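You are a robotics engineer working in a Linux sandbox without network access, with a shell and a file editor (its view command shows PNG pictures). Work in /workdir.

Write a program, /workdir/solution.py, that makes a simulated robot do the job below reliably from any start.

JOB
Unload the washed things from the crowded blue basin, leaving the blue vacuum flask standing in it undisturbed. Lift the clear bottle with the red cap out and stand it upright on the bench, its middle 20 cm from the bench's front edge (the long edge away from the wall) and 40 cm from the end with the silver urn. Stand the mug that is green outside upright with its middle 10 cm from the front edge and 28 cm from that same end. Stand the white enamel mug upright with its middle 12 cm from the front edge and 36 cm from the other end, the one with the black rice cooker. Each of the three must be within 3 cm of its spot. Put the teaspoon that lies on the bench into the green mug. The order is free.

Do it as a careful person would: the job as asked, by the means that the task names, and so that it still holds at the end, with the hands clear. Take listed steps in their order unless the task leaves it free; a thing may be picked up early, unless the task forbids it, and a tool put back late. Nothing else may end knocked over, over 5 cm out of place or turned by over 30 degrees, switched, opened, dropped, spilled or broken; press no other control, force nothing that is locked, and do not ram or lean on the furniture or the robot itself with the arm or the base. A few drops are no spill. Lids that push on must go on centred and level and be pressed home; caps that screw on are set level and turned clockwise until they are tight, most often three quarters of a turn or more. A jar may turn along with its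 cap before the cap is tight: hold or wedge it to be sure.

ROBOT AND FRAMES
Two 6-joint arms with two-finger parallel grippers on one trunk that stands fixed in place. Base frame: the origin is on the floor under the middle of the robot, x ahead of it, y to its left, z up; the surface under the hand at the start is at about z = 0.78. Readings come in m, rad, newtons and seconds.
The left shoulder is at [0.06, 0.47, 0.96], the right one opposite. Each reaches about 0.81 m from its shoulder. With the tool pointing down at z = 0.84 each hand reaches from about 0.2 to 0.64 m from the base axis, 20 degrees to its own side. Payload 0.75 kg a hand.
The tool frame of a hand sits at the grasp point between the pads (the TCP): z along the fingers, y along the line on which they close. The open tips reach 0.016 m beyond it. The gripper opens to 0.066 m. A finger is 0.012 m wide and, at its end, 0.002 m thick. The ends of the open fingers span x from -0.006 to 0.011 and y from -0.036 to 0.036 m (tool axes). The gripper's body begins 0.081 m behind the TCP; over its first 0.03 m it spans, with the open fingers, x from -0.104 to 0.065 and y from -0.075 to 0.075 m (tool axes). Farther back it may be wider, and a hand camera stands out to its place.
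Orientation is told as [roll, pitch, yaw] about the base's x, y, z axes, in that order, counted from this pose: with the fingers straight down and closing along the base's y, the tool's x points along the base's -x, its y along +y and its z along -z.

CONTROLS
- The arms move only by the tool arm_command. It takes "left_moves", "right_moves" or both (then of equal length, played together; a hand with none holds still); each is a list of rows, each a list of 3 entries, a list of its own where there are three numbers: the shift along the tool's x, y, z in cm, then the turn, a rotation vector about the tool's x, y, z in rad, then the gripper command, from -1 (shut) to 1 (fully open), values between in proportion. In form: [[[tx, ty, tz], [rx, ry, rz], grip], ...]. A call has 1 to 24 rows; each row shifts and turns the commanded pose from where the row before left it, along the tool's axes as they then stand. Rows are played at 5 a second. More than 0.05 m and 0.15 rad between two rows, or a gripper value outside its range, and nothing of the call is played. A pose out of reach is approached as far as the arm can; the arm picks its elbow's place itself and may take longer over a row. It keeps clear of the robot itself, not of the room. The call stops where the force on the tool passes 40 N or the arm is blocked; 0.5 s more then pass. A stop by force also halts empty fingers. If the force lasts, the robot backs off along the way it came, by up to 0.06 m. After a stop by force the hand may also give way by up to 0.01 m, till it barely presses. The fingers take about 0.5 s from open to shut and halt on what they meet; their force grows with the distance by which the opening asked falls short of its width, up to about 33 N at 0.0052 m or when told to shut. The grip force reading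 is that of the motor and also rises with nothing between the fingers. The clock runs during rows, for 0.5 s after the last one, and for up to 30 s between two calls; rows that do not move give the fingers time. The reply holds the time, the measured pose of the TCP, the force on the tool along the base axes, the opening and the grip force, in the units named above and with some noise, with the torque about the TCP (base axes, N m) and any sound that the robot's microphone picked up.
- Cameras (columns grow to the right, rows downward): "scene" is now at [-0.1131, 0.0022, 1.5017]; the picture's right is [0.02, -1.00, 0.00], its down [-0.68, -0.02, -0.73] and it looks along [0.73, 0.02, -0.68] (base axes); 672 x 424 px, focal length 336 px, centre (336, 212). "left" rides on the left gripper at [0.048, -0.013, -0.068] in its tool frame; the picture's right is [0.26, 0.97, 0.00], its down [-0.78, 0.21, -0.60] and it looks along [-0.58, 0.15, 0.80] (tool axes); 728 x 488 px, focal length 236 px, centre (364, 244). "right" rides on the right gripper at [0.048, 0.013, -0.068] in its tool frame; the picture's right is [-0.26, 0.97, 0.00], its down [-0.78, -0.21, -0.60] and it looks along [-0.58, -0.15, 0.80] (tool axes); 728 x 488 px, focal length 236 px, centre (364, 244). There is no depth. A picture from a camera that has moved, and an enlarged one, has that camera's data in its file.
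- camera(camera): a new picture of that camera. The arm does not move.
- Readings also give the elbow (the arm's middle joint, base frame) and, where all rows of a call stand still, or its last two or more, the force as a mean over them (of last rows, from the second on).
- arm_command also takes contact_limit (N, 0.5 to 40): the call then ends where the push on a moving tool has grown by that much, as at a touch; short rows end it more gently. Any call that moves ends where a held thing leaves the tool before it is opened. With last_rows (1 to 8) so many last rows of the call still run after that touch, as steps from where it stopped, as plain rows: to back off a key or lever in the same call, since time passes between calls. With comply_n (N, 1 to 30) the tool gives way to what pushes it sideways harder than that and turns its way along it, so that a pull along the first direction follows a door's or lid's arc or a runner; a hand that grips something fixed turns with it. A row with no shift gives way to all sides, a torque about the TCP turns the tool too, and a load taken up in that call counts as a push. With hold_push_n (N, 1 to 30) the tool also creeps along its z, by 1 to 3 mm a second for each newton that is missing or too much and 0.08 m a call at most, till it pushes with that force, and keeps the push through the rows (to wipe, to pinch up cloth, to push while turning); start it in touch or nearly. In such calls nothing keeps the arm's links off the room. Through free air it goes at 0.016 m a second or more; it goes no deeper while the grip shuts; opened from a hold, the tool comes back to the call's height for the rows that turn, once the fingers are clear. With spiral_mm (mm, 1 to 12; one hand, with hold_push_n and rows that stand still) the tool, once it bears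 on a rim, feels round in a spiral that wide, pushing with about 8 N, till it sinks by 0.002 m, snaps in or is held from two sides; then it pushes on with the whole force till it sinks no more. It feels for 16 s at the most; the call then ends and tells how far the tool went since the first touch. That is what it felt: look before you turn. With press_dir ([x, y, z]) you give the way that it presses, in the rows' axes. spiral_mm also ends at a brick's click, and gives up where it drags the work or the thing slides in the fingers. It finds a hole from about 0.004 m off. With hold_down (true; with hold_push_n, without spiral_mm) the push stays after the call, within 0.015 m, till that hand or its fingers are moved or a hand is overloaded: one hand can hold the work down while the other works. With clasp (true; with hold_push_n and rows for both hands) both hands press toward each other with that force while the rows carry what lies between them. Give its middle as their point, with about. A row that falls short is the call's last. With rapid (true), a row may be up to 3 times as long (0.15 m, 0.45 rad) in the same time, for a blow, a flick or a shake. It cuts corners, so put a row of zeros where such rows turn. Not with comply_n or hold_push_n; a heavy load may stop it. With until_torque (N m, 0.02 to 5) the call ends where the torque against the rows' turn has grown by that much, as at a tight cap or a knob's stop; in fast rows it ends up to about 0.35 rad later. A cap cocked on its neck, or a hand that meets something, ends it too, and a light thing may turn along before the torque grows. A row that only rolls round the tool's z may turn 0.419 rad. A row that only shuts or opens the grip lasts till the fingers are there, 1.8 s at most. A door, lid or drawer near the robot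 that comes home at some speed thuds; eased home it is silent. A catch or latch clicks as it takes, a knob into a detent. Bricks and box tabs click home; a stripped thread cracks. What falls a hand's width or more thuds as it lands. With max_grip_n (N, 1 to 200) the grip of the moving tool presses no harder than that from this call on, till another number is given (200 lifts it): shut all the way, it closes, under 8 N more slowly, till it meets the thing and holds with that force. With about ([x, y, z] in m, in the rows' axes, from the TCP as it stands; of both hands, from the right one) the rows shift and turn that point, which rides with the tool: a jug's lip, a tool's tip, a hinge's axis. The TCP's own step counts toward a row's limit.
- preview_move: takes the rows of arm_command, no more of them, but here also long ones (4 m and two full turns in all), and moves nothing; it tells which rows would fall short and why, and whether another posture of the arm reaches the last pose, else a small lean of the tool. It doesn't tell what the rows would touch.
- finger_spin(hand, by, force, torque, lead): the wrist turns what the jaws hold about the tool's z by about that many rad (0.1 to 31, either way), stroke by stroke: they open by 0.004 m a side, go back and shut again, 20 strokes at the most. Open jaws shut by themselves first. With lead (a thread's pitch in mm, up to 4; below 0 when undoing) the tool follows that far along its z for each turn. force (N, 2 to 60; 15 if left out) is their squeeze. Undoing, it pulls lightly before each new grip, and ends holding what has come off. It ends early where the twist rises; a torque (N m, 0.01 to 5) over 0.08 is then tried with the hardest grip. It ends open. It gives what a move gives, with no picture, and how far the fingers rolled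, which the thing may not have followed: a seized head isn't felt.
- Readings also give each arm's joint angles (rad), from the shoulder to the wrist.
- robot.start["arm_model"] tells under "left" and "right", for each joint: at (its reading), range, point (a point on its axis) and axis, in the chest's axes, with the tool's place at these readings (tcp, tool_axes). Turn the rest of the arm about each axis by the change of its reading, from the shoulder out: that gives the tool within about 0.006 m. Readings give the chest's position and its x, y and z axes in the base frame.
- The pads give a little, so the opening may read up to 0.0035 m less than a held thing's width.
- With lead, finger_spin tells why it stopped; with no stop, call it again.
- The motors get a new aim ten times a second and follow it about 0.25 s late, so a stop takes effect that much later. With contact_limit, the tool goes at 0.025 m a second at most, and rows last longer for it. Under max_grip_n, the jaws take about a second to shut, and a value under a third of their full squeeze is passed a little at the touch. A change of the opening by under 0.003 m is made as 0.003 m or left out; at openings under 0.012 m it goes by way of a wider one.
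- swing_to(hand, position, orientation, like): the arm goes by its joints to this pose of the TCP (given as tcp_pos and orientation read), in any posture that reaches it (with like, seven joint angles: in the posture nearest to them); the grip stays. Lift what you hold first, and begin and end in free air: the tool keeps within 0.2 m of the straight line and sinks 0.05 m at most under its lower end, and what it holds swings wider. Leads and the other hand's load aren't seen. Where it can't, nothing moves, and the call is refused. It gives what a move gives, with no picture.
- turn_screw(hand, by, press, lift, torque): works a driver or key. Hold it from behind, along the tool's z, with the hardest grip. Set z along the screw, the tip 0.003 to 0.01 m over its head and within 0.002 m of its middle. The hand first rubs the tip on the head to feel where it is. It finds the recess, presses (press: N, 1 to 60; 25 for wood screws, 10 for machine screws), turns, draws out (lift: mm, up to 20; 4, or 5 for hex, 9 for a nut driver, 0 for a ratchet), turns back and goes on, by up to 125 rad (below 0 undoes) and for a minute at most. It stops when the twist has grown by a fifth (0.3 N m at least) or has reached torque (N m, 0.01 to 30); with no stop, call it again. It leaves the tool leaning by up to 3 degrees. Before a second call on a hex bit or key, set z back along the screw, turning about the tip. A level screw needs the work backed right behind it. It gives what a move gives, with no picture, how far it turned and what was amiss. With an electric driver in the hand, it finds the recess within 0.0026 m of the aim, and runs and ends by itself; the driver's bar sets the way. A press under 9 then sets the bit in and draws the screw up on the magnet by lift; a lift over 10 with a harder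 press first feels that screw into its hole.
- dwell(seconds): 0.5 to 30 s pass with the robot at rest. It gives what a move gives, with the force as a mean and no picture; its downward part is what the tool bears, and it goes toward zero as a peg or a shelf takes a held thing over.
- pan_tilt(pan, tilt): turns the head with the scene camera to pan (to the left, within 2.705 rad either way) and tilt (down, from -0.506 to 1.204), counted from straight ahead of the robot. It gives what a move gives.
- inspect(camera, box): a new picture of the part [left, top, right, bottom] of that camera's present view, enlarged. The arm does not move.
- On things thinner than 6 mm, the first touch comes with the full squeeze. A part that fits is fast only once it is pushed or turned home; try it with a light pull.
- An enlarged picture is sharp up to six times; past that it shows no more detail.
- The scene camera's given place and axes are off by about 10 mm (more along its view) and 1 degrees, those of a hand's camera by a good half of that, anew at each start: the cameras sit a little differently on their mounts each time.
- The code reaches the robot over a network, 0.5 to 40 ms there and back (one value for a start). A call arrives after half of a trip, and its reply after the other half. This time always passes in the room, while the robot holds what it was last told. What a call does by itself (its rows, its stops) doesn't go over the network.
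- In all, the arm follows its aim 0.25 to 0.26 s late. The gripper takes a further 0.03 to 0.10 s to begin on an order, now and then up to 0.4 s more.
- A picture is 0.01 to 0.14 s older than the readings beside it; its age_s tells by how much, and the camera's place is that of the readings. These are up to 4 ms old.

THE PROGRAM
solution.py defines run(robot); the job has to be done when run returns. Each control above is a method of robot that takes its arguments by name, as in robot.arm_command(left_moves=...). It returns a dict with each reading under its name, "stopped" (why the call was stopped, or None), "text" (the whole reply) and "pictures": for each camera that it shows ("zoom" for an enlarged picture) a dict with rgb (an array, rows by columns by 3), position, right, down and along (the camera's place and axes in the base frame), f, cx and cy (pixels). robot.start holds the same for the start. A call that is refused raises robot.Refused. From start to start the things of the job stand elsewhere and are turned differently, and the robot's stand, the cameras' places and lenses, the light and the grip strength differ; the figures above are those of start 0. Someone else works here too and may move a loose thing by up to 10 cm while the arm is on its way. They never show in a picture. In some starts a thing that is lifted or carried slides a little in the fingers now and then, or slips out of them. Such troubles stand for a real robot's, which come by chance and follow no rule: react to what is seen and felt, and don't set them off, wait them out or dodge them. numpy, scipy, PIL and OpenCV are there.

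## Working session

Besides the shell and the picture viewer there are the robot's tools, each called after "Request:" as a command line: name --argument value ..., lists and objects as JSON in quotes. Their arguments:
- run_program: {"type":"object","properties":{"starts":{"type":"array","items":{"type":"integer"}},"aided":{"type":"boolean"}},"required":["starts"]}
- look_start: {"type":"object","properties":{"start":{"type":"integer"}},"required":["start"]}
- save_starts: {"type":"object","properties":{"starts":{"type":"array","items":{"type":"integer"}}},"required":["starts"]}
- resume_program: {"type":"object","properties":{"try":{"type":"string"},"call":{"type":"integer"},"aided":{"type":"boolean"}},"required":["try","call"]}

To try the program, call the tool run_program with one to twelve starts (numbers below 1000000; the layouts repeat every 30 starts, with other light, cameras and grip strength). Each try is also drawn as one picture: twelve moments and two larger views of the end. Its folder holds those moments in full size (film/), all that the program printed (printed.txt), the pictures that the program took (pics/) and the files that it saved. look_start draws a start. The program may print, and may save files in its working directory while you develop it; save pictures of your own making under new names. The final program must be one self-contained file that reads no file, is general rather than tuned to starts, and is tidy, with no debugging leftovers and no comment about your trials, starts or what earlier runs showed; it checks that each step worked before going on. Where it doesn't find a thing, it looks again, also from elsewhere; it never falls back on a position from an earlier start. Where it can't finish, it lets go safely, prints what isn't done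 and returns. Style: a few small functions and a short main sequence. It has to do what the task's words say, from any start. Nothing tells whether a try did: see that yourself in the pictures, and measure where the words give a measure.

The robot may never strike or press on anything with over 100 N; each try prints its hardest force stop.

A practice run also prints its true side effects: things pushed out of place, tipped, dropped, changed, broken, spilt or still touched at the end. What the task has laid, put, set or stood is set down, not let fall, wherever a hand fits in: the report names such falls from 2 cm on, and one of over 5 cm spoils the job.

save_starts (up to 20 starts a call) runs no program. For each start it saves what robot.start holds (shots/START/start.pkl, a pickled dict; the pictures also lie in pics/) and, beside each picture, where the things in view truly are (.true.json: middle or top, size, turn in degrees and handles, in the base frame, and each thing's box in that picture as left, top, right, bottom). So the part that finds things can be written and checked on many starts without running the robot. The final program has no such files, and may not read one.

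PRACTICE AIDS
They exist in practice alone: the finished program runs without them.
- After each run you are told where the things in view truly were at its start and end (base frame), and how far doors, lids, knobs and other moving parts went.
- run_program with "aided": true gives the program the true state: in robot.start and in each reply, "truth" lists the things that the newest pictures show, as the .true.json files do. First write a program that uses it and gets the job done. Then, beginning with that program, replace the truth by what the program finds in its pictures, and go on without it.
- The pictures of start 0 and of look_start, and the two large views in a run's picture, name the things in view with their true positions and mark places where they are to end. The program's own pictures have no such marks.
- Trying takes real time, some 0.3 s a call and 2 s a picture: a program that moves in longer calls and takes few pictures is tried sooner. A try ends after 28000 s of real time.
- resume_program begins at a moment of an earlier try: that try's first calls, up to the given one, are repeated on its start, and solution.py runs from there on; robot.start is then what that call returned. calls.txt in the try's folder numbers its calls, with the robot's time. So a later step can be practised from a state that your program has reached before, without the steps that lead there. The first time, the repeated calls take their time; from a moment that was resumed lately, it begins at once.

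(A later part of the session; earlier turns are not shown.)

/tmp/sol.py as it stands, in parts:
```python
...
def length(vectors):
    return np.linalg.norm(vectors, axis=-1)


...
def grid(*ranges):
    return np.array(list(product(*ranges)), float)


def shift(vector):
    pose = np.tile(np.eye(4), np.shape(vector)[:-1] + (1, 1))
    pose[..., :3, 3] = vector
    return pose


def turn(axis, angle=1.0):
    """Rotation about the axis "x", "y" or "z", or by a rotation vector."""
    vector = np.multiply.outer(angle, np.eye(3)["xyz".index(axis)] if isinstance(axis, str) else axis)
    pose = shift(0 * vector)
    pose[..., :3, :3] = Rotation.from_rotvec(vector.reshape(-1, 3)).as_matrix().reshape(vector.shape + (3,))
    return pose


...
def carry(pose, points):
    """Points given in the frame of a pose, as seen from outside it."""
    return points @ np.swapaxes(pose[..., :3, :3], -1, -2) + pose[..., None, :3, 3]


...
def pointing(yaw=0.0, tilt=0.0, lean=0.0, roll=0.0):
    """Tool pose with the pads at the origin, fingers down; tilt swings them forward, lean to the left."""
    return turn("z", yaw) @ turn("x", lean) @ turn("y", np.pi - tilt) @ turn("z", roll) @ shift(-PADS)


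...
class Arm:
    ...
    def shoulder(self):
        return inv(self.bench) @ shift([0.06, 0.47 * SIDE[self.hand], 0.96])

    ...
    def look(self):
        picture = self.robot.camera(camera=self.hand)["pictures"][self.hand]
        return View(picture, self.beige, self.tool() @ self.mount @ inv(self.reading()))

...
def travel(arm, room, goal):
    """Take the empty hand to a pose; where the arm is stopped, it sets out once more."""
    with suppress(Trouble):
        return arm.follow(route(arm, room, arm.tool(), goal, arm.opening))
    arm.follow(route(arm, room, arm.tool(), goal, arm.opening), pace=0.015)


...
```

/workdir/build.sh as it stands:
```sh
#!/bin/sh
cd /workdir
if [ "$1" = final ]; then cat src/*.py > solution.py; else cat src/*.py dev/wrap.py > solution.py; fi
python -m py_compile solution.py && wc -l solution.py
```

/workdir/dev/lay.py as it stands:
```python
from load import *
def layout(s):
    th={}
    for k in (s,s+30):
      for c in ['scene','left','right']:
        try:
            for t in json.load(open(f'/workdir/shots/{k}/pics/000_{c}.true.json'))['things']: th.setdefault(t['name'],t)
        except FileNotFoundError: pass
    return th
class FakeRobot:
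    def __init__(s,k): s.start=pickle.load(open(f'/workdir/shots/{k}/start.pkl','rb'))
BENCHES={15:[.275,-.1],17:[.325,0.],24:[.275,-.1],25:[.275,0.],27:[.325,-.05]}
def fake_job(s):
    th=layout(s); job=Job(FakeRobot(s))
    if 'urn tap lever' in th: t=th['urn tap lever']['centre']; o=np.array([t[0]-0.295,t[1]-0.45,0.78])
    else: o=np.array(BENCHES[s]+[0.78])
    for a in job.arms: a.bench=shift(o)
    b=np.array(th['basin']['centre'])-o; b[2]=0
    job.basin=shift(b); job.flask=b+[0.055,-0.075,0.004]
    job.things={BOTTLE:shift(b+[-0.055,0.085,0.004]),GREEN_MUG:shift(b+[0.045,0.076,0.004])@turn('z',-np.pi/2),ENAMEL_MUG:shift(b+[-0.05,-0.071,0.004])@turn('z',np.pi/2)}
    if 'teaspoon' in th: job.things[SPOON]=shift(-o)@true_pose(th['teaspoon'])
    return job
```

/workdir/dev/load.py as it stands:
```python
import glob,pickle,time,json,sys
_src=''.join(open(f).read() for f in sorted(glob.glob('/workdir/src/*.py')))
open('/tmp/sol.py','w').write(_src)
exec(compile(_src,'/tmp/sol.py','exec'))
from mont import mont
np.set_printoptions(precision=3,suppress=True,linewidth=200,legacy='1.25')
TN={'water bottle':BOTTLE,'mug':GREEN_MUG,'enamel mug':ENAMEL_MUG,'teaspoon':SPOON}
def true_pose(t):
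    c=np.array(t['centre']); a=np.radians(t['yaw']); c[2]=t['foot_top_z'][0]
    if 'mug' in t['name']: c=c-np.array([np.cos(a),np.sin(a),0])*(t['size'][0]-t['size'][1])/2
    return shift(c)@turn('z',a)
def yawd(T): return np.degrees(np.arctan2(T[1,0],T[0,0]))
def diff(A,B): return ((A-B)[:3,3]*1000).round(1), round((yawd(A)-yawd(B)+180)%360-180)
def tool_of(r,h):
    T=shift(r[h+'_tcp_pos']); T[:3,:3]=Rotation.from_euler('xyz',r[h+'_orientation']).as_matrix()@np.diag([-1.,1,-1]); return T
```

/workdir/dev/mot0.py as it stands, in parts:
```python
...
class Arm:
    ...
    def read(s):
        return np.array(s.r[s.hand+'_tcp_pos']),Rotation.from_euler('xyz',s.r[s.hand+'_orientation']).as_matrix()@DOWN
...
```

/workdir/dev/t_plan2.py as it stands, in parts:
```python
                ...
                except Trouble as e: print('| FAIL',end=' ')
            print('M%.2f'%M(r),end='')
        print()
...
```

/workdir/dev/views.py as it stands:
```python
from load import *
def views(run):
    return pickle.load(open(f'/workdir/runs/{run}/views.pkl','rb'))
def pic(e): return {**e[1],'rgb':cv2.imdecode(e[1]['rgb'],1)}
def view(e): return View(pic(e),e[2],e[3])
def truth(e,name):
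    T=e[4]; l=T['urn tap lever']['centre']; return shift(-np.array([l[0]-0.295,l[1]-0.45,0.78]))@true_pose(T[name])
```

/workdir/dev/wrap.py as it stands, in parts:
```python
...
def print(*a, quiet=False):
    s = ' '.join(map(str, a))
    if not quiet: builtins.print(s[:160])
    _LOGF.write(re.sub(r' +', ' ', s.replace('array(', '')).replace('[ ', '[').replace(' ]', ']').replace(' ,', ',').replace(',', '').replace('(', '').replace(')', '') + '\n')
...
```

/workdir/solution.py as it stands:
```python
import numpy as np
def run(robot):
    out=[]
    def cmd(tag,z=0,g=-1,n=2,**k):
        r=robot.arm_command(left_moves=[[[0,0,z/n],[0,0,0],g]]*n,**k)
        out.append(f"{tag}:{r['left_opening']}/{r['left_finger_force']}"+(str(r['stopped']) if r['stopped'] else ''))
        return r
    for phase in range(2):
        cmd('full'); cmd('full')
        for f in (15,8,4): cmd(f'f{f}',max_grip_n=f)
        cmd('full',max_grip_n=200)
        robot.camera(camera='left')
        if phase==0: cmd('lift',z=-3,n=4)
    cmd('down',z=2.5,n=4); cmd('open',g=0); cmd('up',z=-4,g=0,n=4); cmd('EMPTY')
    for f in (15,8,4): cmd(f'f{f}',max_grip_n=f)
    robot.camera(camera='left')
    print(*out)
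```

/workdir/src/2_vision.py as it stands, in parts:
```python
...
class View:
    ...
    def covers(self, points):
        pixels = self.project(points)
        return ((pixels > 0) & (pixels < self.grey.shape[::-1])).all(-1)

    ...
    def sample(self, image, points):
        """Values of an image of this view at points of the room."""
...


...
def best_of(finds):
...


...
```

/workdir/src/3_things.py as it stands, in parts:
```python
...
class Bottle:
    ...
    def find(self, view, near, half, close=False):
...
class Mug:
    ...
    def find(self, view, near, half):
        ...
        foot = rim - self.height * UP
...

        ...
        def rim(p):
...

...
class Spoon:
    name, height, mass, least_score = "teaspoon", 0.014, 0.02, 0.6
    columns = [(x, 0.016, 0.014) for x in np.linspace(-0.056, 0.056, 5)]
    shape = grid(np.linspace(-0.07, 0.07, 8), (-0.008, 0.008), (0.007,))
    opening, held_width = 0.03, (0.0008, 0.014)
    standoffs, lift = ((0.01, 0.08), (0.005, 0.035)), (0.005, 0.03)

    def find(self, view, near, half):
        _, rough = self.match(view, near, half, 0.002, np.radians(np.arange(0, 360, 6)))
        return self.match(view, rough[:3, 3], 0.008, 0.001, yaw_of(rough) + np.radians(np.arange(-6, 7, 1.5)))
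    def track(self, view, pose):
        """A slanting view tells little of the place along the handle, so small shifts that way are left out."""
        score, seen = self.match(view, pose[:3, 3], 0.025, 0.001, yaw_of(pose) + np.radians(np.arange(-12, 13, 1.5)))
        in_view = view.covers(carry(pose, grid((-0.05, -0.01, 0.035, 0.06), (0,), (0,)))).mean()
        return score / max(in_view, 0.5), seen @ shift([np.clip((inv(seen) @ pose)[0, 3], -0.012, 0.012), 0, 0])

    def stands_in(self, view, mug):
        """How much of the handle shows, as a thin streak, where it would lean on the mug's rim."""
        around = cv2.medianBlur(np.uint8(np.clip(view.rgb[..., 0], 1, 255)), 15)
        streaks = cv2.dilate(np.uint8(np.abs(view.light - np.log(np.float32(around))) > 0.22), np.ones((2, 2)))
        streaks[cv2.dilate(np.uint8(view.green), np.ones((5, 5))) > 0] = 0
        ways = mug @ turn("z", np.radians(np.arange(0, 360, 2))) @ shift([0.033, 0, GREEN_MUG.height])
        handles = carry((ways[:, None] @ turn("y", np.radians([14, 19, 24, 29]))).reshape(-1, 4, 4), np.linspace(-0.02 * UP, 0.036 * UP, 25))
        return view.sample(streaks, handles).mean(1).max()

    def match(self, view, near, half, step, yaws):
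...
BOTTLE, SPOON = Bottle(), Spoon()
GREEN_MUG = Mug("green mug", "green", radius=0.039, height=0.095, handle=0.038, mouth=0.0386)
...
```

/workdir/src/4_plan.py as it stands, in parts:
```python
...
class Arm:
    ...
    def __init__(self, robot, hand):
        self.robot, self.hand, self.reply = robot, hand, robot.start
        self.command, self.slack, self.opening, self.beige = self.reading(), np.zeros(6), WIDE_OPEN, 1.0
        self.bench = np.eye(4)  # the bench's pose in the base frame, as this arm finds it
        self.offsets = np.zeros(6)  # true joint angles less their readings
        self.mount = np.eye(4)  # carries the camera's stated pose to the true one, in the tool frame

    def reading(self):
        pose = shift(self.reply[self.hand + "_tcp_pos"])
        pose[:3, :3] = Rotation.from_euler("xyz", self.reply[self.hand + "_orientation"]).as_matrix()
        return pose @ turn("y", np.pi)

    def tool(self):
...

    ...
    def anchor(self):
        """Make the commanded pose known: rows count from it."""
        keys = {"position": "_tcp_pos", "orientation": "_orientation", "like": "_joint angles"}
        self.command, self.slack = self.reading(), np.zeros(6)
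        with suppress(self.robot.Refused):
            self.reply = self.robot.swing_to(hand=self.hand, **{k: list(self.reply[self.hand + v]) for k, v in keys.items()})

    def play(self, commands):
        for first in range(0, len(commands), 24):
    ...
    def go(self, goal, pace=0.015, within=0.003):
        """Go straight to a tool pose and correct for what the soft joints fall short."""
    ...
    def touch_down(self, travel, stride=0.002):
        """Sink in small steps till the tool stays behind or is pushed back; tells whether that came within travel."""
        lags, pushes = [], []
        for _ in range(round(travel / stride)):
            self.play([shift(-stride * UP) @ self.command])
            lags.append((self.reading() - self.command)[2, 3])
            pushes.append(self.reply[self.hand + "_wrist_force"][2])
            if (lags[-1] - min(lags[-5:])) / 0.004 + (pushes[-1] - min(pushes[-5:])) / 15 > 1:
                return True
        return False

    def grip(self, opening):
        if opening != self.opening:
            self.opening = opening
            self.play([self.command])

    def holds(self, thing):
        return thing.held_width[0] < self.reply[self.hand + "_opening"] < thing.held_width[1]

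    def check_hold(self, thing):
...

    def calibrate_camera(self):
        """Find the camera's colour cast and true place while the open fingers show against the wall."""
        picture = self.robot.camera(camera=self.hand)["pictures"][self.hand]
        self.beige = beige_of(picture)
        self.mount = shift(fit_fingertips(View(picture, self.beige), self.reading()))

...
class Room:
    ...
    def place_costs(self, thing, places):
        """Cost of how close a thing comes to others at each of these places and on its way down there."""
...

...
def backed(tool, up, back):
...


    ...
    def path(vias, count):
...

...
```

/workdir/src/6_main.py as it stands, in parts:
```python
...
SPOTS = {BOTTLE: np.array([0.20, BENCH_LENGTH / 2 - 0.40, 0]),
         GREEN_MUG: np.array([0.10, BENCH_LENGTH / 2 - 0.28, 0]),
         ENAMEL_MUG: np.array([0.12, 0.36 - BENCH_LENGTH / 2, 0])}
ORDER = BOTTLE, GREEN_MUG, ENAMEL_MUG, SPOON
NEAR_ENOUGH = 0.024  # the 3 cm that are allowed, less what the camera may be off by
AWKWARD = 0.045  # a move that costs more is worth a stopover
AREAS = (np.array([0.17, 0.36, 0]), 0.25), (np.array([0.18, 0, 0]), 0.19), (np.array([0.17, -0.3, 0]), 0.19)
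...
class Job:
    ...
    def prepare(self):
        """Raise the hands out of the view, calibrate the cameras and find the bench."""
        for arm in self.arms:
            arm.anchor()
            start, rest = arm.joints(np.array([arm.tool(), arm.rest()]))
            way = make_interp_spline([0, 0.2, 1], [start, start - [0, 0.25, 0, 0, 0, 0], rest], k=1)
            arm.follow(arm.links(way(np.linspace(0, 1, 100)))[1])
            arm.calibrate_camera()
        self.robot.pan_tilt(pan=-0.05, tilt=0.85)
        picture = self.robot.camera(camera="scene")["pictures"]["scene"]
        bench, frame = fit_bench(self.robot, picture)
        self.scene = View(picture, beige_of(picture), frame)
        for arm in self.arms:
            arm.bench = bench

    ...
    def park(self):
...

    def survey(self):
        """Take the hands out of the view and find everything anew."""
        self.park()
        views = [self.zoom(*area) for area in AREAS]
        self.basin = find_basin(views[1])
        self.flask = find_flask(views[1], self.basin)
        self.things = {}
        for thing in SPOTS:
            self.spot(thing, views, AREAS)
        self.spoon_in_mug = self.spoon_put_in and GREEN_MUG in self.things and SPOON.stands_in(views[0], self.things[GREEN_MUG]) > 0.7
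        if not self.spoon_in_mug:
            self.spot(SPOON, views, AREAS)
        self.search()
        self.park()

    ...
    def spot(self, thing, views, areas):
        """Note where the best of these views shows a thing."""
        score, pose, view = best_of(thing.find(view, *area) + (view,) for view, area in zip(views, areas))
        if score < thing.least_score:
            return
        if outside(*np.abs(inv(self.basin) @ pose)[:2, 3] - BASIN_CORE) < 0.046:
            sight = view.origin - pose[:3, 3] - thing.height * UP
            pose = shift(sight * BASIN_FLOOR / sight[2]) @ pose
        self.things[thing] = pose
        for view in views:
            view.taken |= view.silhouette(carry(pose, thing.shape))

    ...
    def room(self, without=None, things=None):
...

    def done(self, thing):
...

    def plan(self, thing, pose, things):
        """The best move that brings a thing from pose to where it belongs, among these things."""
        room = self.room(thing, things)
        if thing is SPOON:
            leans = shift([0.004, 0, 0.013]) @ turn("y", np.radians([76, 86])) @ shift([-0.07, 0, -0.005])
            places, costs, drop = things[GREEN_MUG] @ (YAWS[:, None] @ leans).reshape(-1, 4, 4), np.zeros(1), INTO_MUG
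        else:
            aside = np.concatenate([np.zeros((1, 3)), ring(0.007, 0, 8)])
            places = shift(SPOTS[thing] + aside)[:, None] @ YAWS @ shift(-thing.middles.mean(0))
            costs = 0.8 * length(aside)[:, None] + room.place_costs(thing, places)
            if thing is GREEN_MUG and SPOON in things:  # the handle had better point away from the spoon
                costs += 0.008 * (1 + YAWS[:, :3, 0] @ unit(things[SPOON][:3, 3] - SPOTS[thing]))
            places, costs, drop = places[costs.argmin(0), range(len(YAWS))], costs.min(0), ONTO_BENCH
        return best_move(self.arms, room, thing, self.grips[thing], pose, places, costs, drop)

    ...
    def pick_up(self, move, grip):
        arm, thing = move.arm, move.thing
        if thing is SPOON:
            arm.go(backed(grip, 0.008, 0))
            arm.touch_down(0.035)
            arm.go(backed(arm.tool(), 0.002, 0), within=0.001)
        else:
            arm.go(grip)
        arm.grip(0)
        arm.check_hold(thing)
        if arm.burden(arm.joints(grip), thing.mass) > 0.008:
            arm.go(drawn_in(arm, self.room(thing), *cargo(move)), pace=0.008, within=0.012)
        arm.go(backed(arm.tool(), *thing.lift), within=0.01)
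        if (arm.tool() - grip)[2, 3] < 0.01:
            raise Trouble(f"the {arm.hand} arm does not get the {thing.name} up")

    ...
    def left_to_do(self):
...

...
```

View /tmp/m.png

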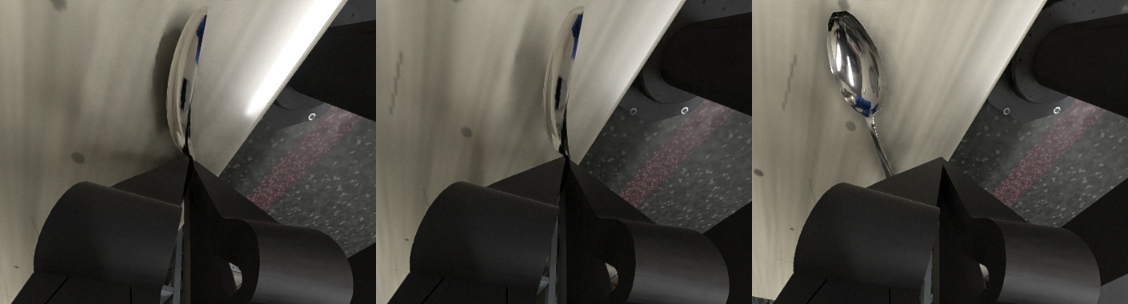

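```bash
cd /workdir; python - <<'E'
p='src/4_plan.py'; s=open(p).read()
s=s.replace('''        return thing.held_width[0] < self.reply[self.hand + "_opening"] < thing.held_width[1]
''','''        """A very thin thing leaves no opening to be read, but the fingers press harder than when they are empty."""
        width = self.read("opening") + 0.001 * (self.read("finger_force") > self.empty_force + 2)
        return thing.held_width[0] < width < thing.held_width[1]
''')
s=s.replace('''    def reading(self):
        pose = shift(self.reply[self.hand + "_tcp_pos"])
        pose[:3, :3] = Rotation.from_euler("xyz", self.reply[self.hand + "_orientation"]).as_matrix()
''','''    def read(self, name):
        return self.reply[f"{self.hand}_{name}"]

    def reading(self):
        """The tool's pose in the base frame, as the motors tell it."""
        pose = shift(self.read("tcp_pos"))
        pose[:3, :3] = Rotation.from_euler("xyz", self.read("orientation")).as_matrix()
''')
s=s.replace('''        keys = {"position": "_tcp_pos", "orientation": "_orientation", "like": "_joint angles"}
        self.command, self.slack = self.reading(), np.zeros(6)
        with suppress(self.robot.Refused):
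            self.reply = self.robot.swing_to(hand=self.hand, **{k: list(self.reply[self.hand + v]) for k, v in keys.items()})
''','''        self.command, self.slack = self.reading(), np.zeros(6)
        position, orientation, like = (list(self.read(name)) for name in ("tcp_pos", "orientation", "joint angles"))
        with suppress(self.robot.Refused):
            self.reply = self.robot.swing_to(hand=self.hand, position=position, orientation=orientation, like=like)
''')
s=s.replace('''self.reply[self.hand + "_wrist_force"][2]''','''self.read("wrist_force")[2]''')
s=s.replace('''        self.command, self.slack, self.opening, self.beige = self.reading(), np.zeros(6), WIDE_OPEN, 1.0
''','''        self.command, self.slack, self.opening = self.reading(), np.zeros(6), WIDE_OPEN
        self.beige, self.empty_force = 1.0, np.inf
''')
s=s.replace('''    def calibrate_camera(self):
        """Find the camera's colour cast and true place while the open fingers show against the wall."""
''','''    def calibrate_hand(self):
        """Feel the empty grip; find the camera's colour cast and true place while the fingers show against the wall."""
        self.grip(0)
        self.empty_force = self.read("finger_force")
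        self.grip(WIDE_OPEN)
''')
s=s.replace('''            self.opening = opening
            self.play([self.command])
''','''            self.opening = opening
            self.play(3 * [self.command])
''')
open(p,'w').write(s)

p='src/3_things.py'; s=open(p).read()
s=s.replace('''        in_view = view.covers(carry(pose, grid((-0.05, -0.01, 0.035, 0.06), (0,), (0,)))).mean()
        return score / max(in_view, 0.5), seen''','''        parts = carry(pose, grid((-0.05, -0.01, 0.035, 0.06), (0,), (0,)))
        shown = np.mean(view.covers(parts) & (parts[:, 0] > 0))
        return score / max(shown, 0.5), seen''')
open(p,'w').write(s)

p='src/6_main.py'; s=open(p).read()
s=s.replace('arm.calibrate_camera()','arm.calibrate_hand()')
s=s.replace('''            arm.touch_down(0.035)
            arm.go(backed(arm.tool(), 0.002, 0), within=0.001)''','''            arm.touch_down(0.022)
            arm.go(backed(arm.tool(), 0.001, 0), within=0.0007)''')
s=s.replace('NEAR_ENOUGH = 0.024','NEAR_ENOUGH = 0.021')
s=s.replace('''            costs = 0.8 * length(aside)[:, None] + room.place_costs(thing, places)
''','''            off = length(carry(places, thing.middles) - SPOTS[thing]).max(-1)
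            costs = 1.5 * (off - off.min()) + room.place_costs(thing, places)
''')
open(p,'w').write(s)
E
./build.sh; cat > /tmp/a.py <<'E'
import sys; sys.path.insert(0,'/workdir/dev')
from views import *
for run in sys.argv[1:]:
    run=run.rstrip('/').split('/')[-1]; out=[]
    for i,e in enumerate(views(run)):
        T=e[4]
        if e[1]['f']>500 or 'mug' not in T or 'teaspoon' not in T or i<5 or len(out)>8: continue
        g=truth(e,'mug'); P=e[1]; o=carry(e[3],np.array([P['position']]))[0]-g[:3,3]-.095*UP
        if length(o)<.13 or o[2]/length(o)<.75: continue
        v=view(e)
        if not v.covers(g[:3,3]+.095*UP): continue
        sc,Q=GREEN_MUG.find(v,g[:3,3],.05)
        if sc<.6: continue
        out.append(('IN' if T['teaspoon']['tilt']>50 else '')+'%d:%.2f'%(i,SPOON.stands_in(v,g)))
    print(run[9:],*out)
E
python /tmp/a.py runs/017_start*
```

```text
1161 solution.py
61 23:0.24 27:0.74 29:0.22 39:0.98
63
64 24:0.58 44:0.35
67 22:1.00 44:0.65
68 26:0.50
70 13:1.00 16:0.61 20:0.40
75 21:1.00
76 13:1.00 24:0.21 26:0.18
77 26:0.57 44:0.32
83 14:0.51
86 23:0.86 25:0.94
87 10:1.00 15:1.00 IN59:1.00 IN65:1.00 IN71:1.00 IN77:1.00 IN83:1.00 IN89:0.98 IN95:1.00
```

```bash
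cd /workdir && python - <<'E'
p='src/6_main.py'; s=open(p).read()
a=s.index('        self.things = {}\n        for thing in SPOTS:'); b=s.index('        score, pose, view = best_of(thing.find')
s=s[:a]+'''        self.things, self.spoon_in_mug = {}, False
        for thing in ORDER:
            self.spot(thing, views, AREAS)
        self.search()
        self.park()

    def search(self):
        """Look for what is missing with the hand cameras, from above each area in turn."""
        for middle, half in AREAS:
            if missing := [thing for thing in self.left_to_do() if thing not in self.things]:
                arm = self.arms[int(middle[1] < 0)]
                x, y, _ = middle - arm.shoulder()[:3, 3]
                aim = pointing(np.arctan2(y, x), np.hypot(x, y) - 0.25)
                travel(arm, self.room(), shift(middle) @ aim @ shift([0.07, 0, -0.34]))
                view = arm.look()
                for thing in missing:
                    self.spot(thing, [view], [(middle, half)])

    def spot(self, thing, views, areas):
        """Note where the best of these views shows a thing."""
        if thing is SPOON and self.spoon_put_in and GREEN_MUG in self.things:
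            self.spoon_in_mug = SPOON.stands_in(views[0], self.things[GREEN_MUG])
        if self.done(thing):
            return
'''+s[b:]
open(p,'w').write(s)
p='src/3_things.py'; s=open(p).read()
s=s.replace('''        """How much of the handle shows, as a thin streak, where it would lean on the mug's rim."""''','''        """Whether the handle shows, as a thin streak, where it would lean on the mug's rim."""''')
s=s.replace('''        handles = carry((ways[:, None] @ turn("y", np.radians([14, 19, 24, 29]))).reshape(-1, 4, 4), np.linspace(-0.02 * UP, 0.036 * UP, 25))
        return view.sample(streaks, handles).mean(1).max()
''','''        leans = ways[:, None] @ turn("y", np.radians([14, 19, 24, 29]))
        handles = carry(leans.reshape(-1, 4, 4), np.linspace(-0.02 * UP, 0.036 * UP, 25))
        return np.mean(view.sample(streaks, handles) * view.covers(handles), 1).max() > 0.7
''')
open(p,'w').write(s)
E
./build.sh; cd dev; sed -i "s/print('M%.2f'%M(r),end='')/L=carry(r,cargo(m)[1]).mean(1); print('M%.2f X%.0f Z%.0f'%(M(r),L[:,0].min()*1000,L[:,2].max()*1000),end='')/" t_plan2.py; (python t_plan2.py r 0 1 2 3 8 9 > /tmp/p1.txt &  python t_plan2.py r 10 13 16 17 24 27 > /tmp/p2.txt; wait); cat /tmp/p1.txt /tmp/p2.txt | awk '/layout/{printf "\n%s:",$2} !/layout/{printf " %s %s %s %s;",$1,($4 ~ /^[0-9]+$/ ? $4 : $3),$(NF-1),$NF}'
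```

```text
1164 solution.py

0: bot 3 X132 Z287; gre 20 X83 Z283; ena 30 X120 Z271; tea 30 X36 Z208;
1: bot 5 X106 Z284; gre 21 X64 Z272; ena 26 X97 Z265; tea 31 X13 Z218;
2: tea 50 X54 Z67; bot 15 X76 Z295; gre 50 X78 Z299; ena 27 X81 Z276; tea 24 X82 Z220;
3: tea 56 X46 Z75; bot 18 X105 Z304; gre 63 X97 Z309; ena 37 X118 Z259; tea 24 X72 Z219;
8: tea 39 X29 Z62; bot 28 X117 Z290; gre 24 X89 Z279; ena 36 X117 Z268; tea 22 X81 Z208;
9: tea 46 X65 Z60; bot 17 X126 Z284; gre 18 X91 Z290; ena 48 X116 Z281; tea 25 X73 Z218;
10: tea 58 X76 Z67; bot 4 X115 Z288; gre 31 X95 Z291; ena 49 X115 Z266; tea 22 X47 Z220;
13: bot 23 X121 Z286; gre 35 X93 Z275; ena 21 X119 Z260; tea 35 X22 Z224;
16: tea 42 X24 Z66; bot 25 X100 Z295; gre 55 X87 Z277; ena 28 X91 Z272; tea 21 X82 Z217;
17: bot 4 X118 Z285; gre 35 X96 Z290; ena 44 X113 Z269; tea 49 X52 Z210;
24: tea 44 X26 Z63; bot 11 X119 Z285; gre 34 X82 Z280; ena 24 X117 Z263; tea 22 X82 Z227;
27: bot 18 X109 Z302; gre 70 X98 Z321; ena 36 X114 Z268; tea 35 X41 Z223;
```

Request:
run_program --starts '[87]' --aided true

```text
start 87: the program ran to its end; ended at 494 s after 242 calls; force stops 0; side effects: none; picture: runs/022_start87/film.png
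truly, at the start (base frame, m): water bottle middle [0.465, -0.003, 0.889], turned 180.0 degrees; tea bench top [0.635, -0.05, 0.78], turned -90.0 degrees; mug middle [0.565, -0.031, 0.831], turned -90.0 degrees; enamel mug middle [0.47, -0.143, 0.824], turned 90.0 degrees; teaspoon middle [0.39, 0.189, 0.787], turned 43.0 degrees; vacuum flask middle [0.575, -0.163, 0.91], turned 180.0 degrees; flask cup middle [0.575, -0.163, 1.016], turned 180.0 degrees; basin middle [0.52, -0.088, 0.855], turned -90.0 degrees
truly, at the end (base frame, m): water bottle middle [0.527, 0.198, 0.885], turned -164.0 degrees; tea bench top [0.635, -0.05, 0.78], turned -90.0 degrees; mug middle [0.427, 0.313, 0.827], turned 5.0 degrees; enamel mug middle [0.46, -0.339, 0.82], turned -8.0 degrees; teaspoon middle [0.391, 0.297, 0.852], turned 60.0 degrees; vacuum flask middle [0.575, -0.163, 0.91], turned 180.0 degrees; urn tap lever middle [0.62, 0.4, 0.953], turned to 0.0 degrees (shut 0.0, open 60.0); urn lid middle [0.776, 0.4, 1.187], turned -90.0 degrees; flask cup middle [0.575, -0.163, 1.016], turned 180.0 degrees
truly, parts that move: urn tap lever turns from 0 (shut) to 60 (open) degrees: 0 at the start, 0 to 0 on the way, 0 at the end; urn heat dial turns from 180 (shut) to 0 (open) degrees: 180 at the start, 180 to 180 on the way, 180 at the end; rice cooker heat dial turns from 210 (shut) to 0 (open) degrees: 210 at the start, 210 to 210 on the way, 210 at the end
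the left hand does not see the teaspoon where it was
```

Request:
run_program --starts '[62,66,71,72,73,74,78,79,80,81,82,84]' --aided true

```text
start 62: the program ran to its end; ended at 554 s after 284 calls; force stops 0; side effects: none; picture: runs/023_start62/film.png
truly, at the start (base frame, m): water bottle middle [0.438, -0.015, 0.889], turned 180.0 degrees; tea bench top [0.635, -0.1, 0.78], turned -90.0 degrees; mug middle [0.538, -0.043, 0.831], turned -90.0 degrees; enamel mug middle [0.443, -0.155, 0.824], turned 90.0 degrees; teaspoon middle [0.383, 0.14, 0.787], turned -180.0 degrees; vacuum flask middle [0.548, -0.175, 0.91], turned -180.0 degrees; flask cup middle [0.548, -0.175, 1.016], turned 180.0 degrees; basin middle [0.493, -0.1, 0.855], turned -90.0 degrees; urn tap lever middle [0.62, 0.35, 0.953], turned to 0.0 degrees (shut 0.0, open 60.0)
truly, at the end (base frame, m): water bottle middle [0.524, 0.143, 0.885], turned -163.0 degrees; tea bench top [0.635, -0.1, 0.78], turned -90.0 degrees; mug middle [0.437, 0.261, 0.827], turned -61.0 degrees; enamel mug middle [0.447, -0.396, 0.82], turned -66.0 degrees; teaspoon middle [0.44, 0.297, 0.852], turned -118.0 degrees; vacuum flask middle [0.548, -0.175, 0.91], turned -180.0 degrees; urn tap lever middle [0.62, 0.35, 0.953], turned to 0.0 degrees (shut 0.0, open 60.0); urn lid middle [0.776, 0.35, 1.187], turned -90.0 degrees; flask cup middle [0.548, -0.175, 1.016], turned -180.0 degrees
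truly, parts that move: urn tap lever turns from 0 (shut) to 60 (open) degrees: 0 at the start, 0 to 0 on the way, 0 at the end; urn heat dial turns from 180 (shut) to 0 (open) degrees: 180 at the start, 180 to 180 on the way, 180 at the end; rice cooker heat dial turns from 210 (shut) to 0 (open) degrees: 210 at the start, 210 to 210 on the way, 210 at the end
the left arm stopped in row 4 (left hand): the held thing left the tool; the commanded pose is now the measured one
the bottle did not get to its place
the left hand does not see the teaspoon where it was

start 66: the program ran to its end; ended at 545 s after 277 calls; force stops 0; side effects: none; picture: runs/023_start66/film.png
truly, at the start (base frame, m): water bottle middle [0.415, 0.01, 0.889], turned 180.0 degrees; tea bench top [0.585, -0.05, 0.78], turned -90.0 degrees; mug middle [0.515, -0.018, 0.831], turned -90.0 degrees; enamel mug middle [0.42, -0.13, 0.824], turned 90.0 degrees; teaspoon middle [0.336, 0.188, 0.787], turned -168.0 degrees; vacuum flask middle [0.525, -0.15, 0.91], turned 180.0 degrees; flask cup middle [0.525, -0.15, 1.016], turned 180.0 degrees; basin middle [0.47, -0.075, 0.855], turned -90.0 degrees; urn tap lever middle [0.57, 0.4, 0.953], turned to 0.0 degrees (shut 0.0, open 60.0)
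truly, at the end (base frame, m): water bottle middle [0.48, 0.204, 0.885], turned -149.0 degrees; tea bench top [0.585, -0.05, 0.78], turned -90.0 degrees; mug middle [0.377, 0.311, 0.827], turned -70.0 degrees; enamel mug middle [0.402, -0.34, 0.82], turned -18.0 degrees; teaspoon middle [0.385, 0.346, 0.851], turned -110.0 degrees; vacuum flask middle [0.525, -0.15, 0.91], turned 180.0 degrees; urn lid middle [0.726, 0.4, 1.187], turned -90.0 degrees; urn tap lever middle [0.57, 0.4, 0.953], turned to 0.0 degrees (shut 0.0, open 60.0); flask cup middle [0.525, -0.15, 1.016], turned 180.0 degrees; rice cooker lid middle [0.698, -0.5, 0.995], turned -90.0 degrees
truly, parts that move: urn tap lever turns from 0 (shut) to 60 (open) degrees: 0 at the start, 0 to 0 on the way, 0 at the end; urn heat dial turns from 180 (shut) to 0 (open) degrees: 180 at the start, 180 to 180 on the way, 180 at the end; rice cooker heat dial turns from 210 (shut) to 0 (open) degrees: 210 at the start, 210 to 210 on the way, 210 at the end
the left hand does not see the teaspoon where it was

start 71: the program ran to its end; ended at 520 s after 261 calls; force stops 0; side effects: none; picture: runs/023_start71/film.png
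truly, at the start (base frame, m): water bottle middle [0.395, -0.015, 0.889], turned 180.0 degrees; tea bench top [0.585, -0.1, 0.78], turned -90.0 degrees; mug middle [0.495, -0.043, 0.831], turned -90.0 degrees; enamel mug middle [0.4, -0.155, 0.824], turned 90.0 degrees; teaspoon middle [0.356, 0.15, 0.787], turned 31.0 degrees; vacuum flask middle [0.505, -0.175, 0.91], turned -180.0 degrees; flask cup middle [0.505, -0.175, 1.016], turned 180.0 degrees; basin middle [0.45, -0.1, 0.855], turned -90.0 degrees; urn tap lever middle [0.57, 0.35, 0.953], turned to 0.0 degrees (shut 0.0, open 60.0)
truly, at the end (base frame, m): water bottle middle [0.487, 0.145, 0.885], turned -151.0 degrees; tea bench top [0.585, -0.1, 0.78], turned -90.0 degrees; mug middle [0.385, 0.262, 0.827], turned -72.0 degrees; enamel mug middle [0.414, -0.388, 0.82], turned 4.0 degrees; teaspoon middle [0.383, 0.258, 0.85], turned 70.0 degrees; vacuum flask middle [0.505, -0.175, 0.91], turned 180.0 degrees; urn lid middle [0.726, 0.35, 1.187], turned -90.0 degrees; urn tap lever middle [0.57, 0.35, 0.953], turned to 0.0 degrees (shut 0.0, open 60.0); flask cup middle [0.505, -0.175, 1.016], turned -180.0 degrees; rice cooker lid middle [0.698, -0.55, 0.995], turned -90.0 degrees
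truly, parts that move: urn tap lever turns from 0 (shut) to 60 (open) degrees: 0 at the start, 0 to 0 on the way, 0 at the end; urn heat dial turns from 180 (shut) to 0 (open) degrees: 180 at the start, 180 to 180 on the way, 180 at the end; rice cooker heat dial turns from 210 (shut) to 0 (open) degrees: 210 at the start, 210 to 210 on the way, 210 at the end

start 72: the program ran to its end; ended at 542 s after 267 calls; force stops 0; side effects: none; picture: runs/023_start72/film.png
truly, at the start (base frame, m): water bottle middle [0.394, 0.035, 0.889], turned 180.0 degrees; tea bench top [0.585, -0.05, 0.78], turned -90.0 degrees; mug middle [0.494, 0.007, 0.831], turned -90.0 degrees; enamel mug middle [0.399, -0.105, 0.824], turned 90.0 degrees; teaspoon middle [0.339, 0.19, 0.787], turned 180.0 degrees; vacuum flask middle [0.504, -0.125, 0.91], turned 180.0 degrees; flask cup middle [0.504, -0.125, 1.016], turned 180.0 degrees; basin middle [0.449, -0.05, 0.855], turned -90.0 degrees; urn tap lever middle [0.57, 0.4, 0.953], turned to 0.0 degrees (shut 0.0, open 60.0)
truly, at the end (base frame, m): water bottle middle [0.477, 0.198, 0.885], turned -180.0 degrees; tea bench top [0.585, -0.05, 0.78], turned -90.0 degrees; mug middle [0.379, 0.31, 0.827], turned -73.0 degrees; enamel mug middle [0.412, -0.333, 0.82], turned 2.0 degrees; teaspoon middle [0.391, 0.343, 0.852], turned -136.0 degrees; vacuum flask middle [0.504, -0.125, 0.91], turned 180.0 degrees; urn lid middle [0.726, 0.4, 1.187], turned -90.0 degrees; urn tap lever middle [0.57, 0.4, 0.953], turned to 0.0 degrees (shut 0.0, open 60.0); flask cup middle [0.504, -0.125, 1.016], turned 180.0 degrees; rice cooker lid middle [0.698, -0.5, 0.995], turned -90.0 degrees
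truly, parts that move: urn tap lever turns from 0 (shut) to 60 (open) degrees: 0 at the start, 0 to 0 on the way, 0 at the end; urn heat dial turns from 180 (shut) to 0 (open) degrees: 180 at the start, 180 to 180 on the way, 180 at the end; rice cooker heat dial turns from 210 (shut) to 0 (open) degrees: 210 at the start, 210 to 210 on the way, 210 at the end
the left hand does not see the green mug where it was

start 73: the program ran to its end; ended at 459 s after 224 calls; force stops 0; side effects: none; picture: runs/023_start73/film.png
truly, at the start (base frame, m): water bottle middle [0.415, 0.011, 0.889], turned 180.0 degrees; tea bench top [0.585, -0.1, 0.78], turned -90.0 degrees; mug middle [0.515, -0.017, 0.831], turned -90.0 degrees; enamel mug middle [0.42, -0.129, 0.824], turned 90.0 degrees; teaspoon middle [0.328, 0.157, 0.787], turned -17.0 degrees; vacuum flask middle [0.525, -0.149, 0.91], turned -180.0 degrees; flask cup middle [0.525, -0.149, 1.016], turned 180.0 degrees; basin middle [0.47, -0.074, 0.855], turned -90.0 degrees; urn tap lever middle [0.57, 0.35, 0.953], turned to 0.0 degrees (shut 0.0, open 60.0)
truly, at the end (base frame, m): water bottle middle [0.477, 0.151, 0.885], turned -180.0 degrees; tea bench top [0.585, -0.1, 0.78], turned -90.0 degrees; mug middle [0.38, 0.264, 0.827], turned -18.0 degrees; enamel mug middle [0.404, -0.381, 0.82], turned 17.0 degrees; teaspoon middle [0.351, 0.252, 0.851], turned 60.0 degrees; vacuum flask middle [0.525, -0.149, 0.91], turned 180.0 degrees; urn lid middle [0.726, 0.35, 1.187], turned -90.0 degrees; urn tap lever middle [0.57, 0.35, 0.953], turned to 0.0 degrees (shut 0.0, open 60.0); flask cup middle [0.525, -0.149, 1.016], turned -180.0 degrees; rice cooker lid middle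 [0.698, -0.55, 0.995], turned -90.0 degrees
truly, parts that move: urn tap lever turns from 0 (shut) to 60 (open) degrees: 0 at the start, 0 to 0 on the way, 0 at the end; urn heat dial turns from 180 (shut) to 0 (open) degrees: 180 at the start, 180 to 180 on the way, 180 at the end; rice cooker heat dial turns from 210 (shut) to 0 (open) degrees: 210 at the start, 210 to 210 on the way, 210 at the end

start 74: the program ran to its end; ended at 722 s after 338 calls; force stops 0; side effects: none; picture: runs/023_start74/film.png
truly, at the start (base frame, m): water bottle middle [0.395, 0.035, 0.889], turned 180.0 degrees; tea bench top [0.585, -0.05, 0.78], turned -90.0 degrees; mug middle [0.495, 0.007, 0.831], turned -90.0 degrees; enamel mug middle [0.4, -0.105, 0.824], turned 90.0 degrees; teaspoon middle [0.345, 0.207, 0.787], turned -7.0 degrees; vacuum flask middle [0.505, -0.125, 0.91], turned 180.0 degrees; flask cup middle [0.505, -0.125, 1.016], turned 180.0 degrees; basin middle [0.45, -0.05, 0.855], turned -90.0 degrees; urn tap lever middle [0.57, 0.4, 0.953], turned to 0.0 degrees (shut 0.0, open 60.0); water jug middle [0.715, 0.08, 0.885], turned -90.0 degrees
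truly, at the end (base frame, m): water bottle middle [0.48, 0.198, 0.885], turned -165.0 degrees; tea bench top [0.585, -0.05, 0.78], turned -90.0 degrees; mug middle [0.394, 0.319, 0.827], turned -13.0 degrees; enamel mug middle [0.412, -0.331, 0.82], turned 39.0 degrees; teaspoon middle [0.373, 0.307, 0.847], turned 57.0 degrees; vacuum flask middle [0.505, -0.125, 0.91], turned 180.0 degrees; urn lid middle [0.726, 0.4, 1.187], turned -90.0 degrees; urn tap lever middle [0.57, 0.4, 0.953], turned to 0.0 degrees (shut 0.0, open 60.0); flask cup middle [0.505, -0.125, 1.016], turned 180.0 degrees; rice cooker lid middle [0.698, -0.5, 0.995], turned -90.0 degrees
truly, parts that move: urn tap lever turns from 0 (shut) to 60 (open) degrees: 0 at the start, 0 to 0 on the way, 0 at the end; urn heat dial turns from 180 (shut) to 0 (open) degrees: 180 at the start, 180 to 180 on the way, 180 at the end; rice cooker heat dial turns from 210 (shut) to 0 (open) degrees: 210 at the start, 210 to 210 on the way, 210 at the end
the right hand does not see the enamel mug where it was
the right hand does not see the enamel mug where it was
the right hand does not see the enamel mug where it was
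the right hand does not see the enamel mug where it was
the right hand does not see the enamel mug where it was
the right hand does not see the enamel mug where it was
the right hand does not see the enamel mug where it was

start 78: the program ran to its end; ended at 613 s after 309 calls; force stops 0; side effects: none; picture: runs/023_start78/film.png
truly, at the start (base frame, m): water bottle middle [0.415, 0.054, 0.889], turned 180.0 degrees; tea bench top [0.585, 0.0, 0.78], turned -90.0 degrees; mug middle [0.515, 0.026, 0.831], turned -90.0 degrees; enamel mug middle [0.42, -0.086, 0.824], turned 90.0 degrees; teaspoon middle [0.336, 0.249, 0.787], turned 155.0 degrees; vacuum flask middle [0.525, -0.106, 0.91], turned 180.0 degrees; flask cup middle [0.525, -0.106, 1.016], turned 180.0 degrees; basin middle [0.47, -0.031, 0.855], turned -90.0 degrees; urn lid middle [0.726, 0.45, 1.187], turned -90.0 degrees
truly, at the end (base frame, m): water bottle middle [0.485, 0.243, 0.885], turned -151.0 degrees; tea bench top [0.585, 0.0, 0.78], turned -90.0 degrees; mug middle [0.389, 0.359, 0.827], turned -82.0 degrees; enamel mug middle [0.409, -0.292, 0.82], turned -12.0 degrees; teaspoon middle [0.405, 0.394, 0.852], turned -111.0 degrees; vacuum flask middle [0.525, -0.106, 0.91], turned 180.0 degrees; urn lid middle [0.726, 0.45, 1.187], turned -90.0 degrees; urn tap lever middle [0.57, 0.45, 0.953], turned to 0.0 degrees (shut 0.0, open 60.0); rice cooker lid middle [0.698, -0.45, 0.995], turned -90.0 degrees; flask cup middle [0.525, -0.106, 1.016], turned 180.0 degrees
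truly, parts that move: urn tap lever turns from 0 (shut) to 60 (open) degrees: 0 at the start, 0 to 0 on the way, 0 at the end; urn heat dial turns from 180 (shut) to 0 (open) degrees: 180 at the start, 180 to 180 on the way, 180 at the end; rice cooker heat dial turns from 210 (shut) to 0 (open) degrees: 210 at the start, 210 to 210 on the way, 210 at the end
the right hand does not see the enamel mug where it was
the right hand does not see the enamel mug where it was
the left hand does not see the teaspoon where it was

start 79: the program ran to its end; ended at 528 s after 253 calls; force stops 0; side effects: none; picture: runs/023_start79/film.png
truly, at the start (base frame, m): water bottle middle [0.415, 0.063, 0.889], turned 180.0 degrees; tea bench top [0.585, 0.0, 0.78], turned -90.0 degrees; mug middle [0.515, 0.035, 0.831], turned -90.0 degrees; enamel mug middle [0.42, -0.077, 0.824], turned 90.0 degrees; teaspoon middle [0.363, 0.24, 0.787], turned -12.0 degrees; vacuum flask middle [0.525, -0.097, 0.91], turned 180.0 degrees; flask cup middle [0.525, -0.097, 1.016], turned 180.0 degrees; basin middle [0.47, -0.022, 0.855], turned -90.0 degrees; urn lid middle [0.726, 0.45, 1.187], turned -90.0 degrees
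truly, at the end (base frame, m): water bottle middle [0.482, 0.25, 0.885], turned -146.0 degrees; tea bench top [0.585, 0.0, 0.78], turned -90.0 degrees; mug middle [0.383, 0.369, 0.827], turned -20.0 degrees; enamel mug middle [0.402, -0.298, 0.82], turned -96.0 degrees; teaspoon middle [0.361, 0.353, 0.852], turned 68.0 degrees; vacuum flask middle [0.525, -0.097, 0.91], turned 180.0 degrees; urn lid middle [0.726, 0.45, 1.187], turned -90.0 degrees; urn tap lever middle [0.57, 0.45, 0.953], turned to 0.0 degrees (shut 0.0, open 60.0); rice cooker lid middle [0.698, -0.45, 0.995], turned -90.0 degrees; flask cup middle [0.525, -0.097, 1.016], turned 180.0 degrees
truly, parts that move: urn tap lever turns from 0 (shut) to 60 (open) degrees: 0 at the start, 0 to 0 on the way, 0 at the end; urn heat dial turns from 180 (shut) to 0 (open) degrees: 180 at the start, 180 to 180 on the way, 180 at the end; rice cooker heat dial turns from 210 (shut) to 0 (open) degrees: 210 at the start, 210 to 210 on the way, 210 at the end
the left arm stopped in row 1 (left hand): the held thing left the tool; the commanded pose is now the measured one
the bottle did not get to its place
the left hand does not see the teaspoon where it was

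start 80: the program ran to its end; ended at 487 s after 234 calls; force stops 0; side effects: none; picture: runs/023_start80/film.png
truly, at the start (base frame, m): water bottle middle [0.415, 0.0, 0.889], turned 180.0 degrees; tea bench top [0.585, -0.05, 0.78], turned -90.0 degrees; mug middle [0.515, -0.028, 0.831], turned -90.0 degrees; enamel mug middle [0.42, -0.14, 0.824], turned 90.0 degrees; teaspoon middle [0.332, 0.183, 0.787], turned -130.0 degrees; vacuum flask middle [0.525, -0.16, 0.91], turned -180.0 degrees; flask cup middle [0.525, -0.16, 1.016], turned 180.0 degrees; basin middle [0.47, -0.085, 0.855], turned -90.0 degrees; urn tap lever middle [0.57, 0.4, 0.953], turned to 0.0 degrees (shut 0.0, open 60.0)
truly, at the end (base frame, m): water bottle middle [0.47, 0.198, 0.885], turned -150.0 degrees; tea bench top [0.585, -0.05, 0.78], turned -90.0 degrees; mug middle [0.386, 0.311, 0.827], turned -46.0 degrees; enamel mug middle [0.405, -0.34, 0.82], turned -13.0 degrees; teaspoon middle [0.387, 0.343, 0.851], turned -121.0 degrees; vacuum flask middle [0.525, -0.16, 0.91], turned 180.0 degrees; urn lid middle [0.726, 0.4, 1.187], turned -90.0 degrees; urn tap lever middle [0.57, 0.4, 0.953], turned to 0.0 degrees (shut 0.0, open 60.0); flask cup middle [0.525, -0.16, 1.016], turned -180.0 degrees; rice cooker lid middle [0.698, -0.5, 0.995], turned -90.0 degrees
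truly, parts that move: urn tap lever turns from 0 (shut) to 60 (open) degrees: 0 at the start, 0 to 0 on the way, 0 at the end; urn heat dial turns from 180 (shut) to 0 (open) degrees: 180 at the start, 180 to 180 on the way, 180 at the end; rice cooker heat dial turns from 210 (shut) to 0 (open) degrees: 210 at the start, 210 to 210 on the way, 210 at the end
the left hand does not see the green mug where it was

start 81: the program ran to its end; ended at 556 s after 273 calls; force stops 1, the hardest at 54 N; side effects: none; picture: runs/023_start81/film.png
truly, at the start (base frame, m): water bottle middle [0.415, 0.005, 0.889], turned 180.0 degrees; tea bench top [0.585, -0.05, 0.78], turned -90.0 degrees; mug middle [0.515, -0.023, 0.831], turned -90.0 degrees; enamel mug middle [0.42, -0.135, 0.824], turned 90.0 degrees; teaspoon middle [0.354, 0.177, 0.787], turned 146.0 degrees; vacuum flask middle [0.525, -0.155, 0.91], turned -180.0 degrees; flask cup middle [0.525, -0.155, 1.016], turned 180.0 degrees; basin middle [0.47, -0.08, 0.855], turned -90.0 degrees; urn tap lever middle [0.57, 0.4, 0.953], turned to 0.0 degrees (shut 0.0, open 60.0)
truly, at the end (base frame, m): water bottle middle [0.474, 0.198, 0.885], turned -149.0 degrees; tea bench top [0.585, -0.05, 0.78], turned -90.0 degrees; mug middle [0.37, 0.309, 0.827], turned -71.0 degrees; enamel mug middle [0.399, -0.34, 0.82], turned -13.0 degrees; teaspoon middle [0.374, 0.345, 0.851], turned -119.0 degrees; vacuum flask middle [0.525, -0.155, 0.91], turned 180.0 degrees; urn lid middle [0.726, 0.4, 1.187], turned -90.0 degrees; urn tap lever middle [0.57, 0.4, 0.953], turned to 0.0 degrees (shut 0.0, open 60.0); flask cup middle [0.525, -0.155, 1.016], turned 180.0 degrees;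 rice cooker lid middle [0.698, -0.5, 0.995], turned -90.0 degrees
truly, parts that move: urn tap lever turns from 0 (shut) to 60 (open) degrees: 0 at the start, 0 to 0 on the way, 0 at the end; urn heat dial turns from 180 (shut) to 0 (open) degrees: 180 at the start, 180 to 180 on the way, 180 at the end; rice cooker heat dial turns from 210 (shut) to 0 (open) degrees: 210 at the start, 210 to 210 on the way, 210 at the end
the left hand does not see the teaspoon where it was
the left arm stopped in row 1 (left hand): the force on the tool passed its limit at 54 N (the readings are from after the stop); the commanded pose is now the

start 82: the program ran to its end; ended at 573 s after 293 calls; force stops 0; side effects: none; picture: runs/023_start82/film.png
truly, at the start (base frame, m): water bottle middle [0.415, 0.11, 0.889], turned 180.0 degrees; tea bench top [0.585, 0.0, 0.78], turned -90.0 degrees; mug middle [0.515, 0.082, 0.831], turned -90.0 degrees; enamel mug middle [0.42, -0.03, 0.824], turned 90.0 degrees; teaspoon middle [0.36, 0.265, 0.787], turned -180.0 degrees; vacuum flask middle [0.525, -0.05, 0.91], turned -180.0 degrees; flask cup middle [0.525, -0.05, 1.016], turned 180.0 degrees; basin middle [0.47, 0.025, 0.855], turned -90.0 degrees; urn tap lever middle [0.57, 0.45, 0.953], turned to 0.0 degrees (shut 0.0, open 60.0)
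truly, at the end (base frame, m): water bottle middle [0.476, 0.249, 0.885], turned -178.0 degrees; tea bench top [0.585, 0.0, 0.78], turned -90.0 degrees; mug middle [0.374, 0.362, 0.827], turned -78.0 degrees; enamel mug middle [0.402, -0.291, 0.82], turned 14.0 degrees; teaspoon middle [0.369, 0.359, 0.85], turned 95.0 degrees; vacuum flask middle [0.525, -0.05, 0.91], turned 180.0 degrees; urn lid middle [0.726, 0.45, 1.187], turned -90.0 degrees; urn tap lever middle [0.57, 0.45, 0.953], turned to 0.0 degrees (shut 0.0, open 60.0); rice cooker lid middle [0.698, -0.45, 0.995], turned -90.0 degrees
truly, parts that move: urn tap lever turns from 0 (shut) to 60 (open) degrees: 0 at the start, 0 to 0 on the way, 0 at the end; urn heat dial turns from 180 (shut) to 0 (open) degrees: 180 at the start, 180 to 180 on the way, 180 at the end; rice cooker heat dial turns from 210 (shut) to 0 (open) degrees: 210 at the start, 210 to 210 on the way, 210 at the end
the left hand does not see the teaspoon where it was

start 84: the program ran to its end; ended at 635 s after 327 calls; force stops 0; side effects: none; picture: runs/023_start84/film.png
truly, at the start (base frame, m): water bottle middle [0.415, -0.006, 0.889], turned 180.0 degrees; mug middle [0.515, -0.034, 0.831], turned -90.0 degrees; enamel mug middle [0.42, -0.146, 0.824], turned 90.0 degrees; teaspoon middle [0.297, 0.21, 0.787], turned -77.0 degrees; vacuum flask middle [0.525, -0.166, 0.91], turned 180.0 degrees; flask cup middle [0.525, -0.166, 1.016], turned 180.0 degrees; basin middle [0.47, -0.091, 0.855], turned -90.0 degrees; urn tap lever middle [0.57, 0.4, 0.953], turned to 0.0 degrees (shut 0.0, open 60.0)
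truly, at the end (base frame, m): water bottle middle [0.477, 0.199, 0.885], turned -152.0 degrees; tea bench top [0.585, -0.05, 0.78], turned -90.0 degrees; mug middle [0.37, 0.31, 0.827], turned -76.0 degrees; enamel mug middle [0.398, -0.344, 0.82], turned -18.0 degrees; teaspoon middle [0.352, 0.309, 0.851], turned 64.0 degrees; vacuum flask middle [0.525, -0.166, 0.91], turned 180.0 degrees; urn lid middle [0.726, 0.4, 1.187], turned -90.0 degrees; urn tap lever middle [0.57, 0.4, 0.953], turned to 0.0 degrees (shut 0.0, open 60.0); flask cup middle [0.525, -0.166, 1.016], turned 180.0 degrees; rice cooker lid middle [0.698, -0.5, 0.995], turned -90.0 degrees
truly, parts that move: urn tap lever turns from 0 (shut) to 60 (open) degrees: 0 at the start, 0 to 0 on the way, 0 at the end; urn heat dial turns from 180 (shut) to 0 (open) degrees: 180 at the start, 180 to 180 on the way, 180 at the end; rice cooker heat dial turns from 210 (shut) to 0 (open) degrees: 210 at the start, 210 to 210 on the way, 210 at the end
the left arm stopped in row 7 (left hand): the held thing left the tool; the commanded pose is now the measured one
the green mug did not get to its place
the left hand does not see the teaspoon where it was
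the left hand does not see the teaspoon where it was
the left hand does not see the teaspoon where it was
the left hand does not see the teaspoon where it was
```

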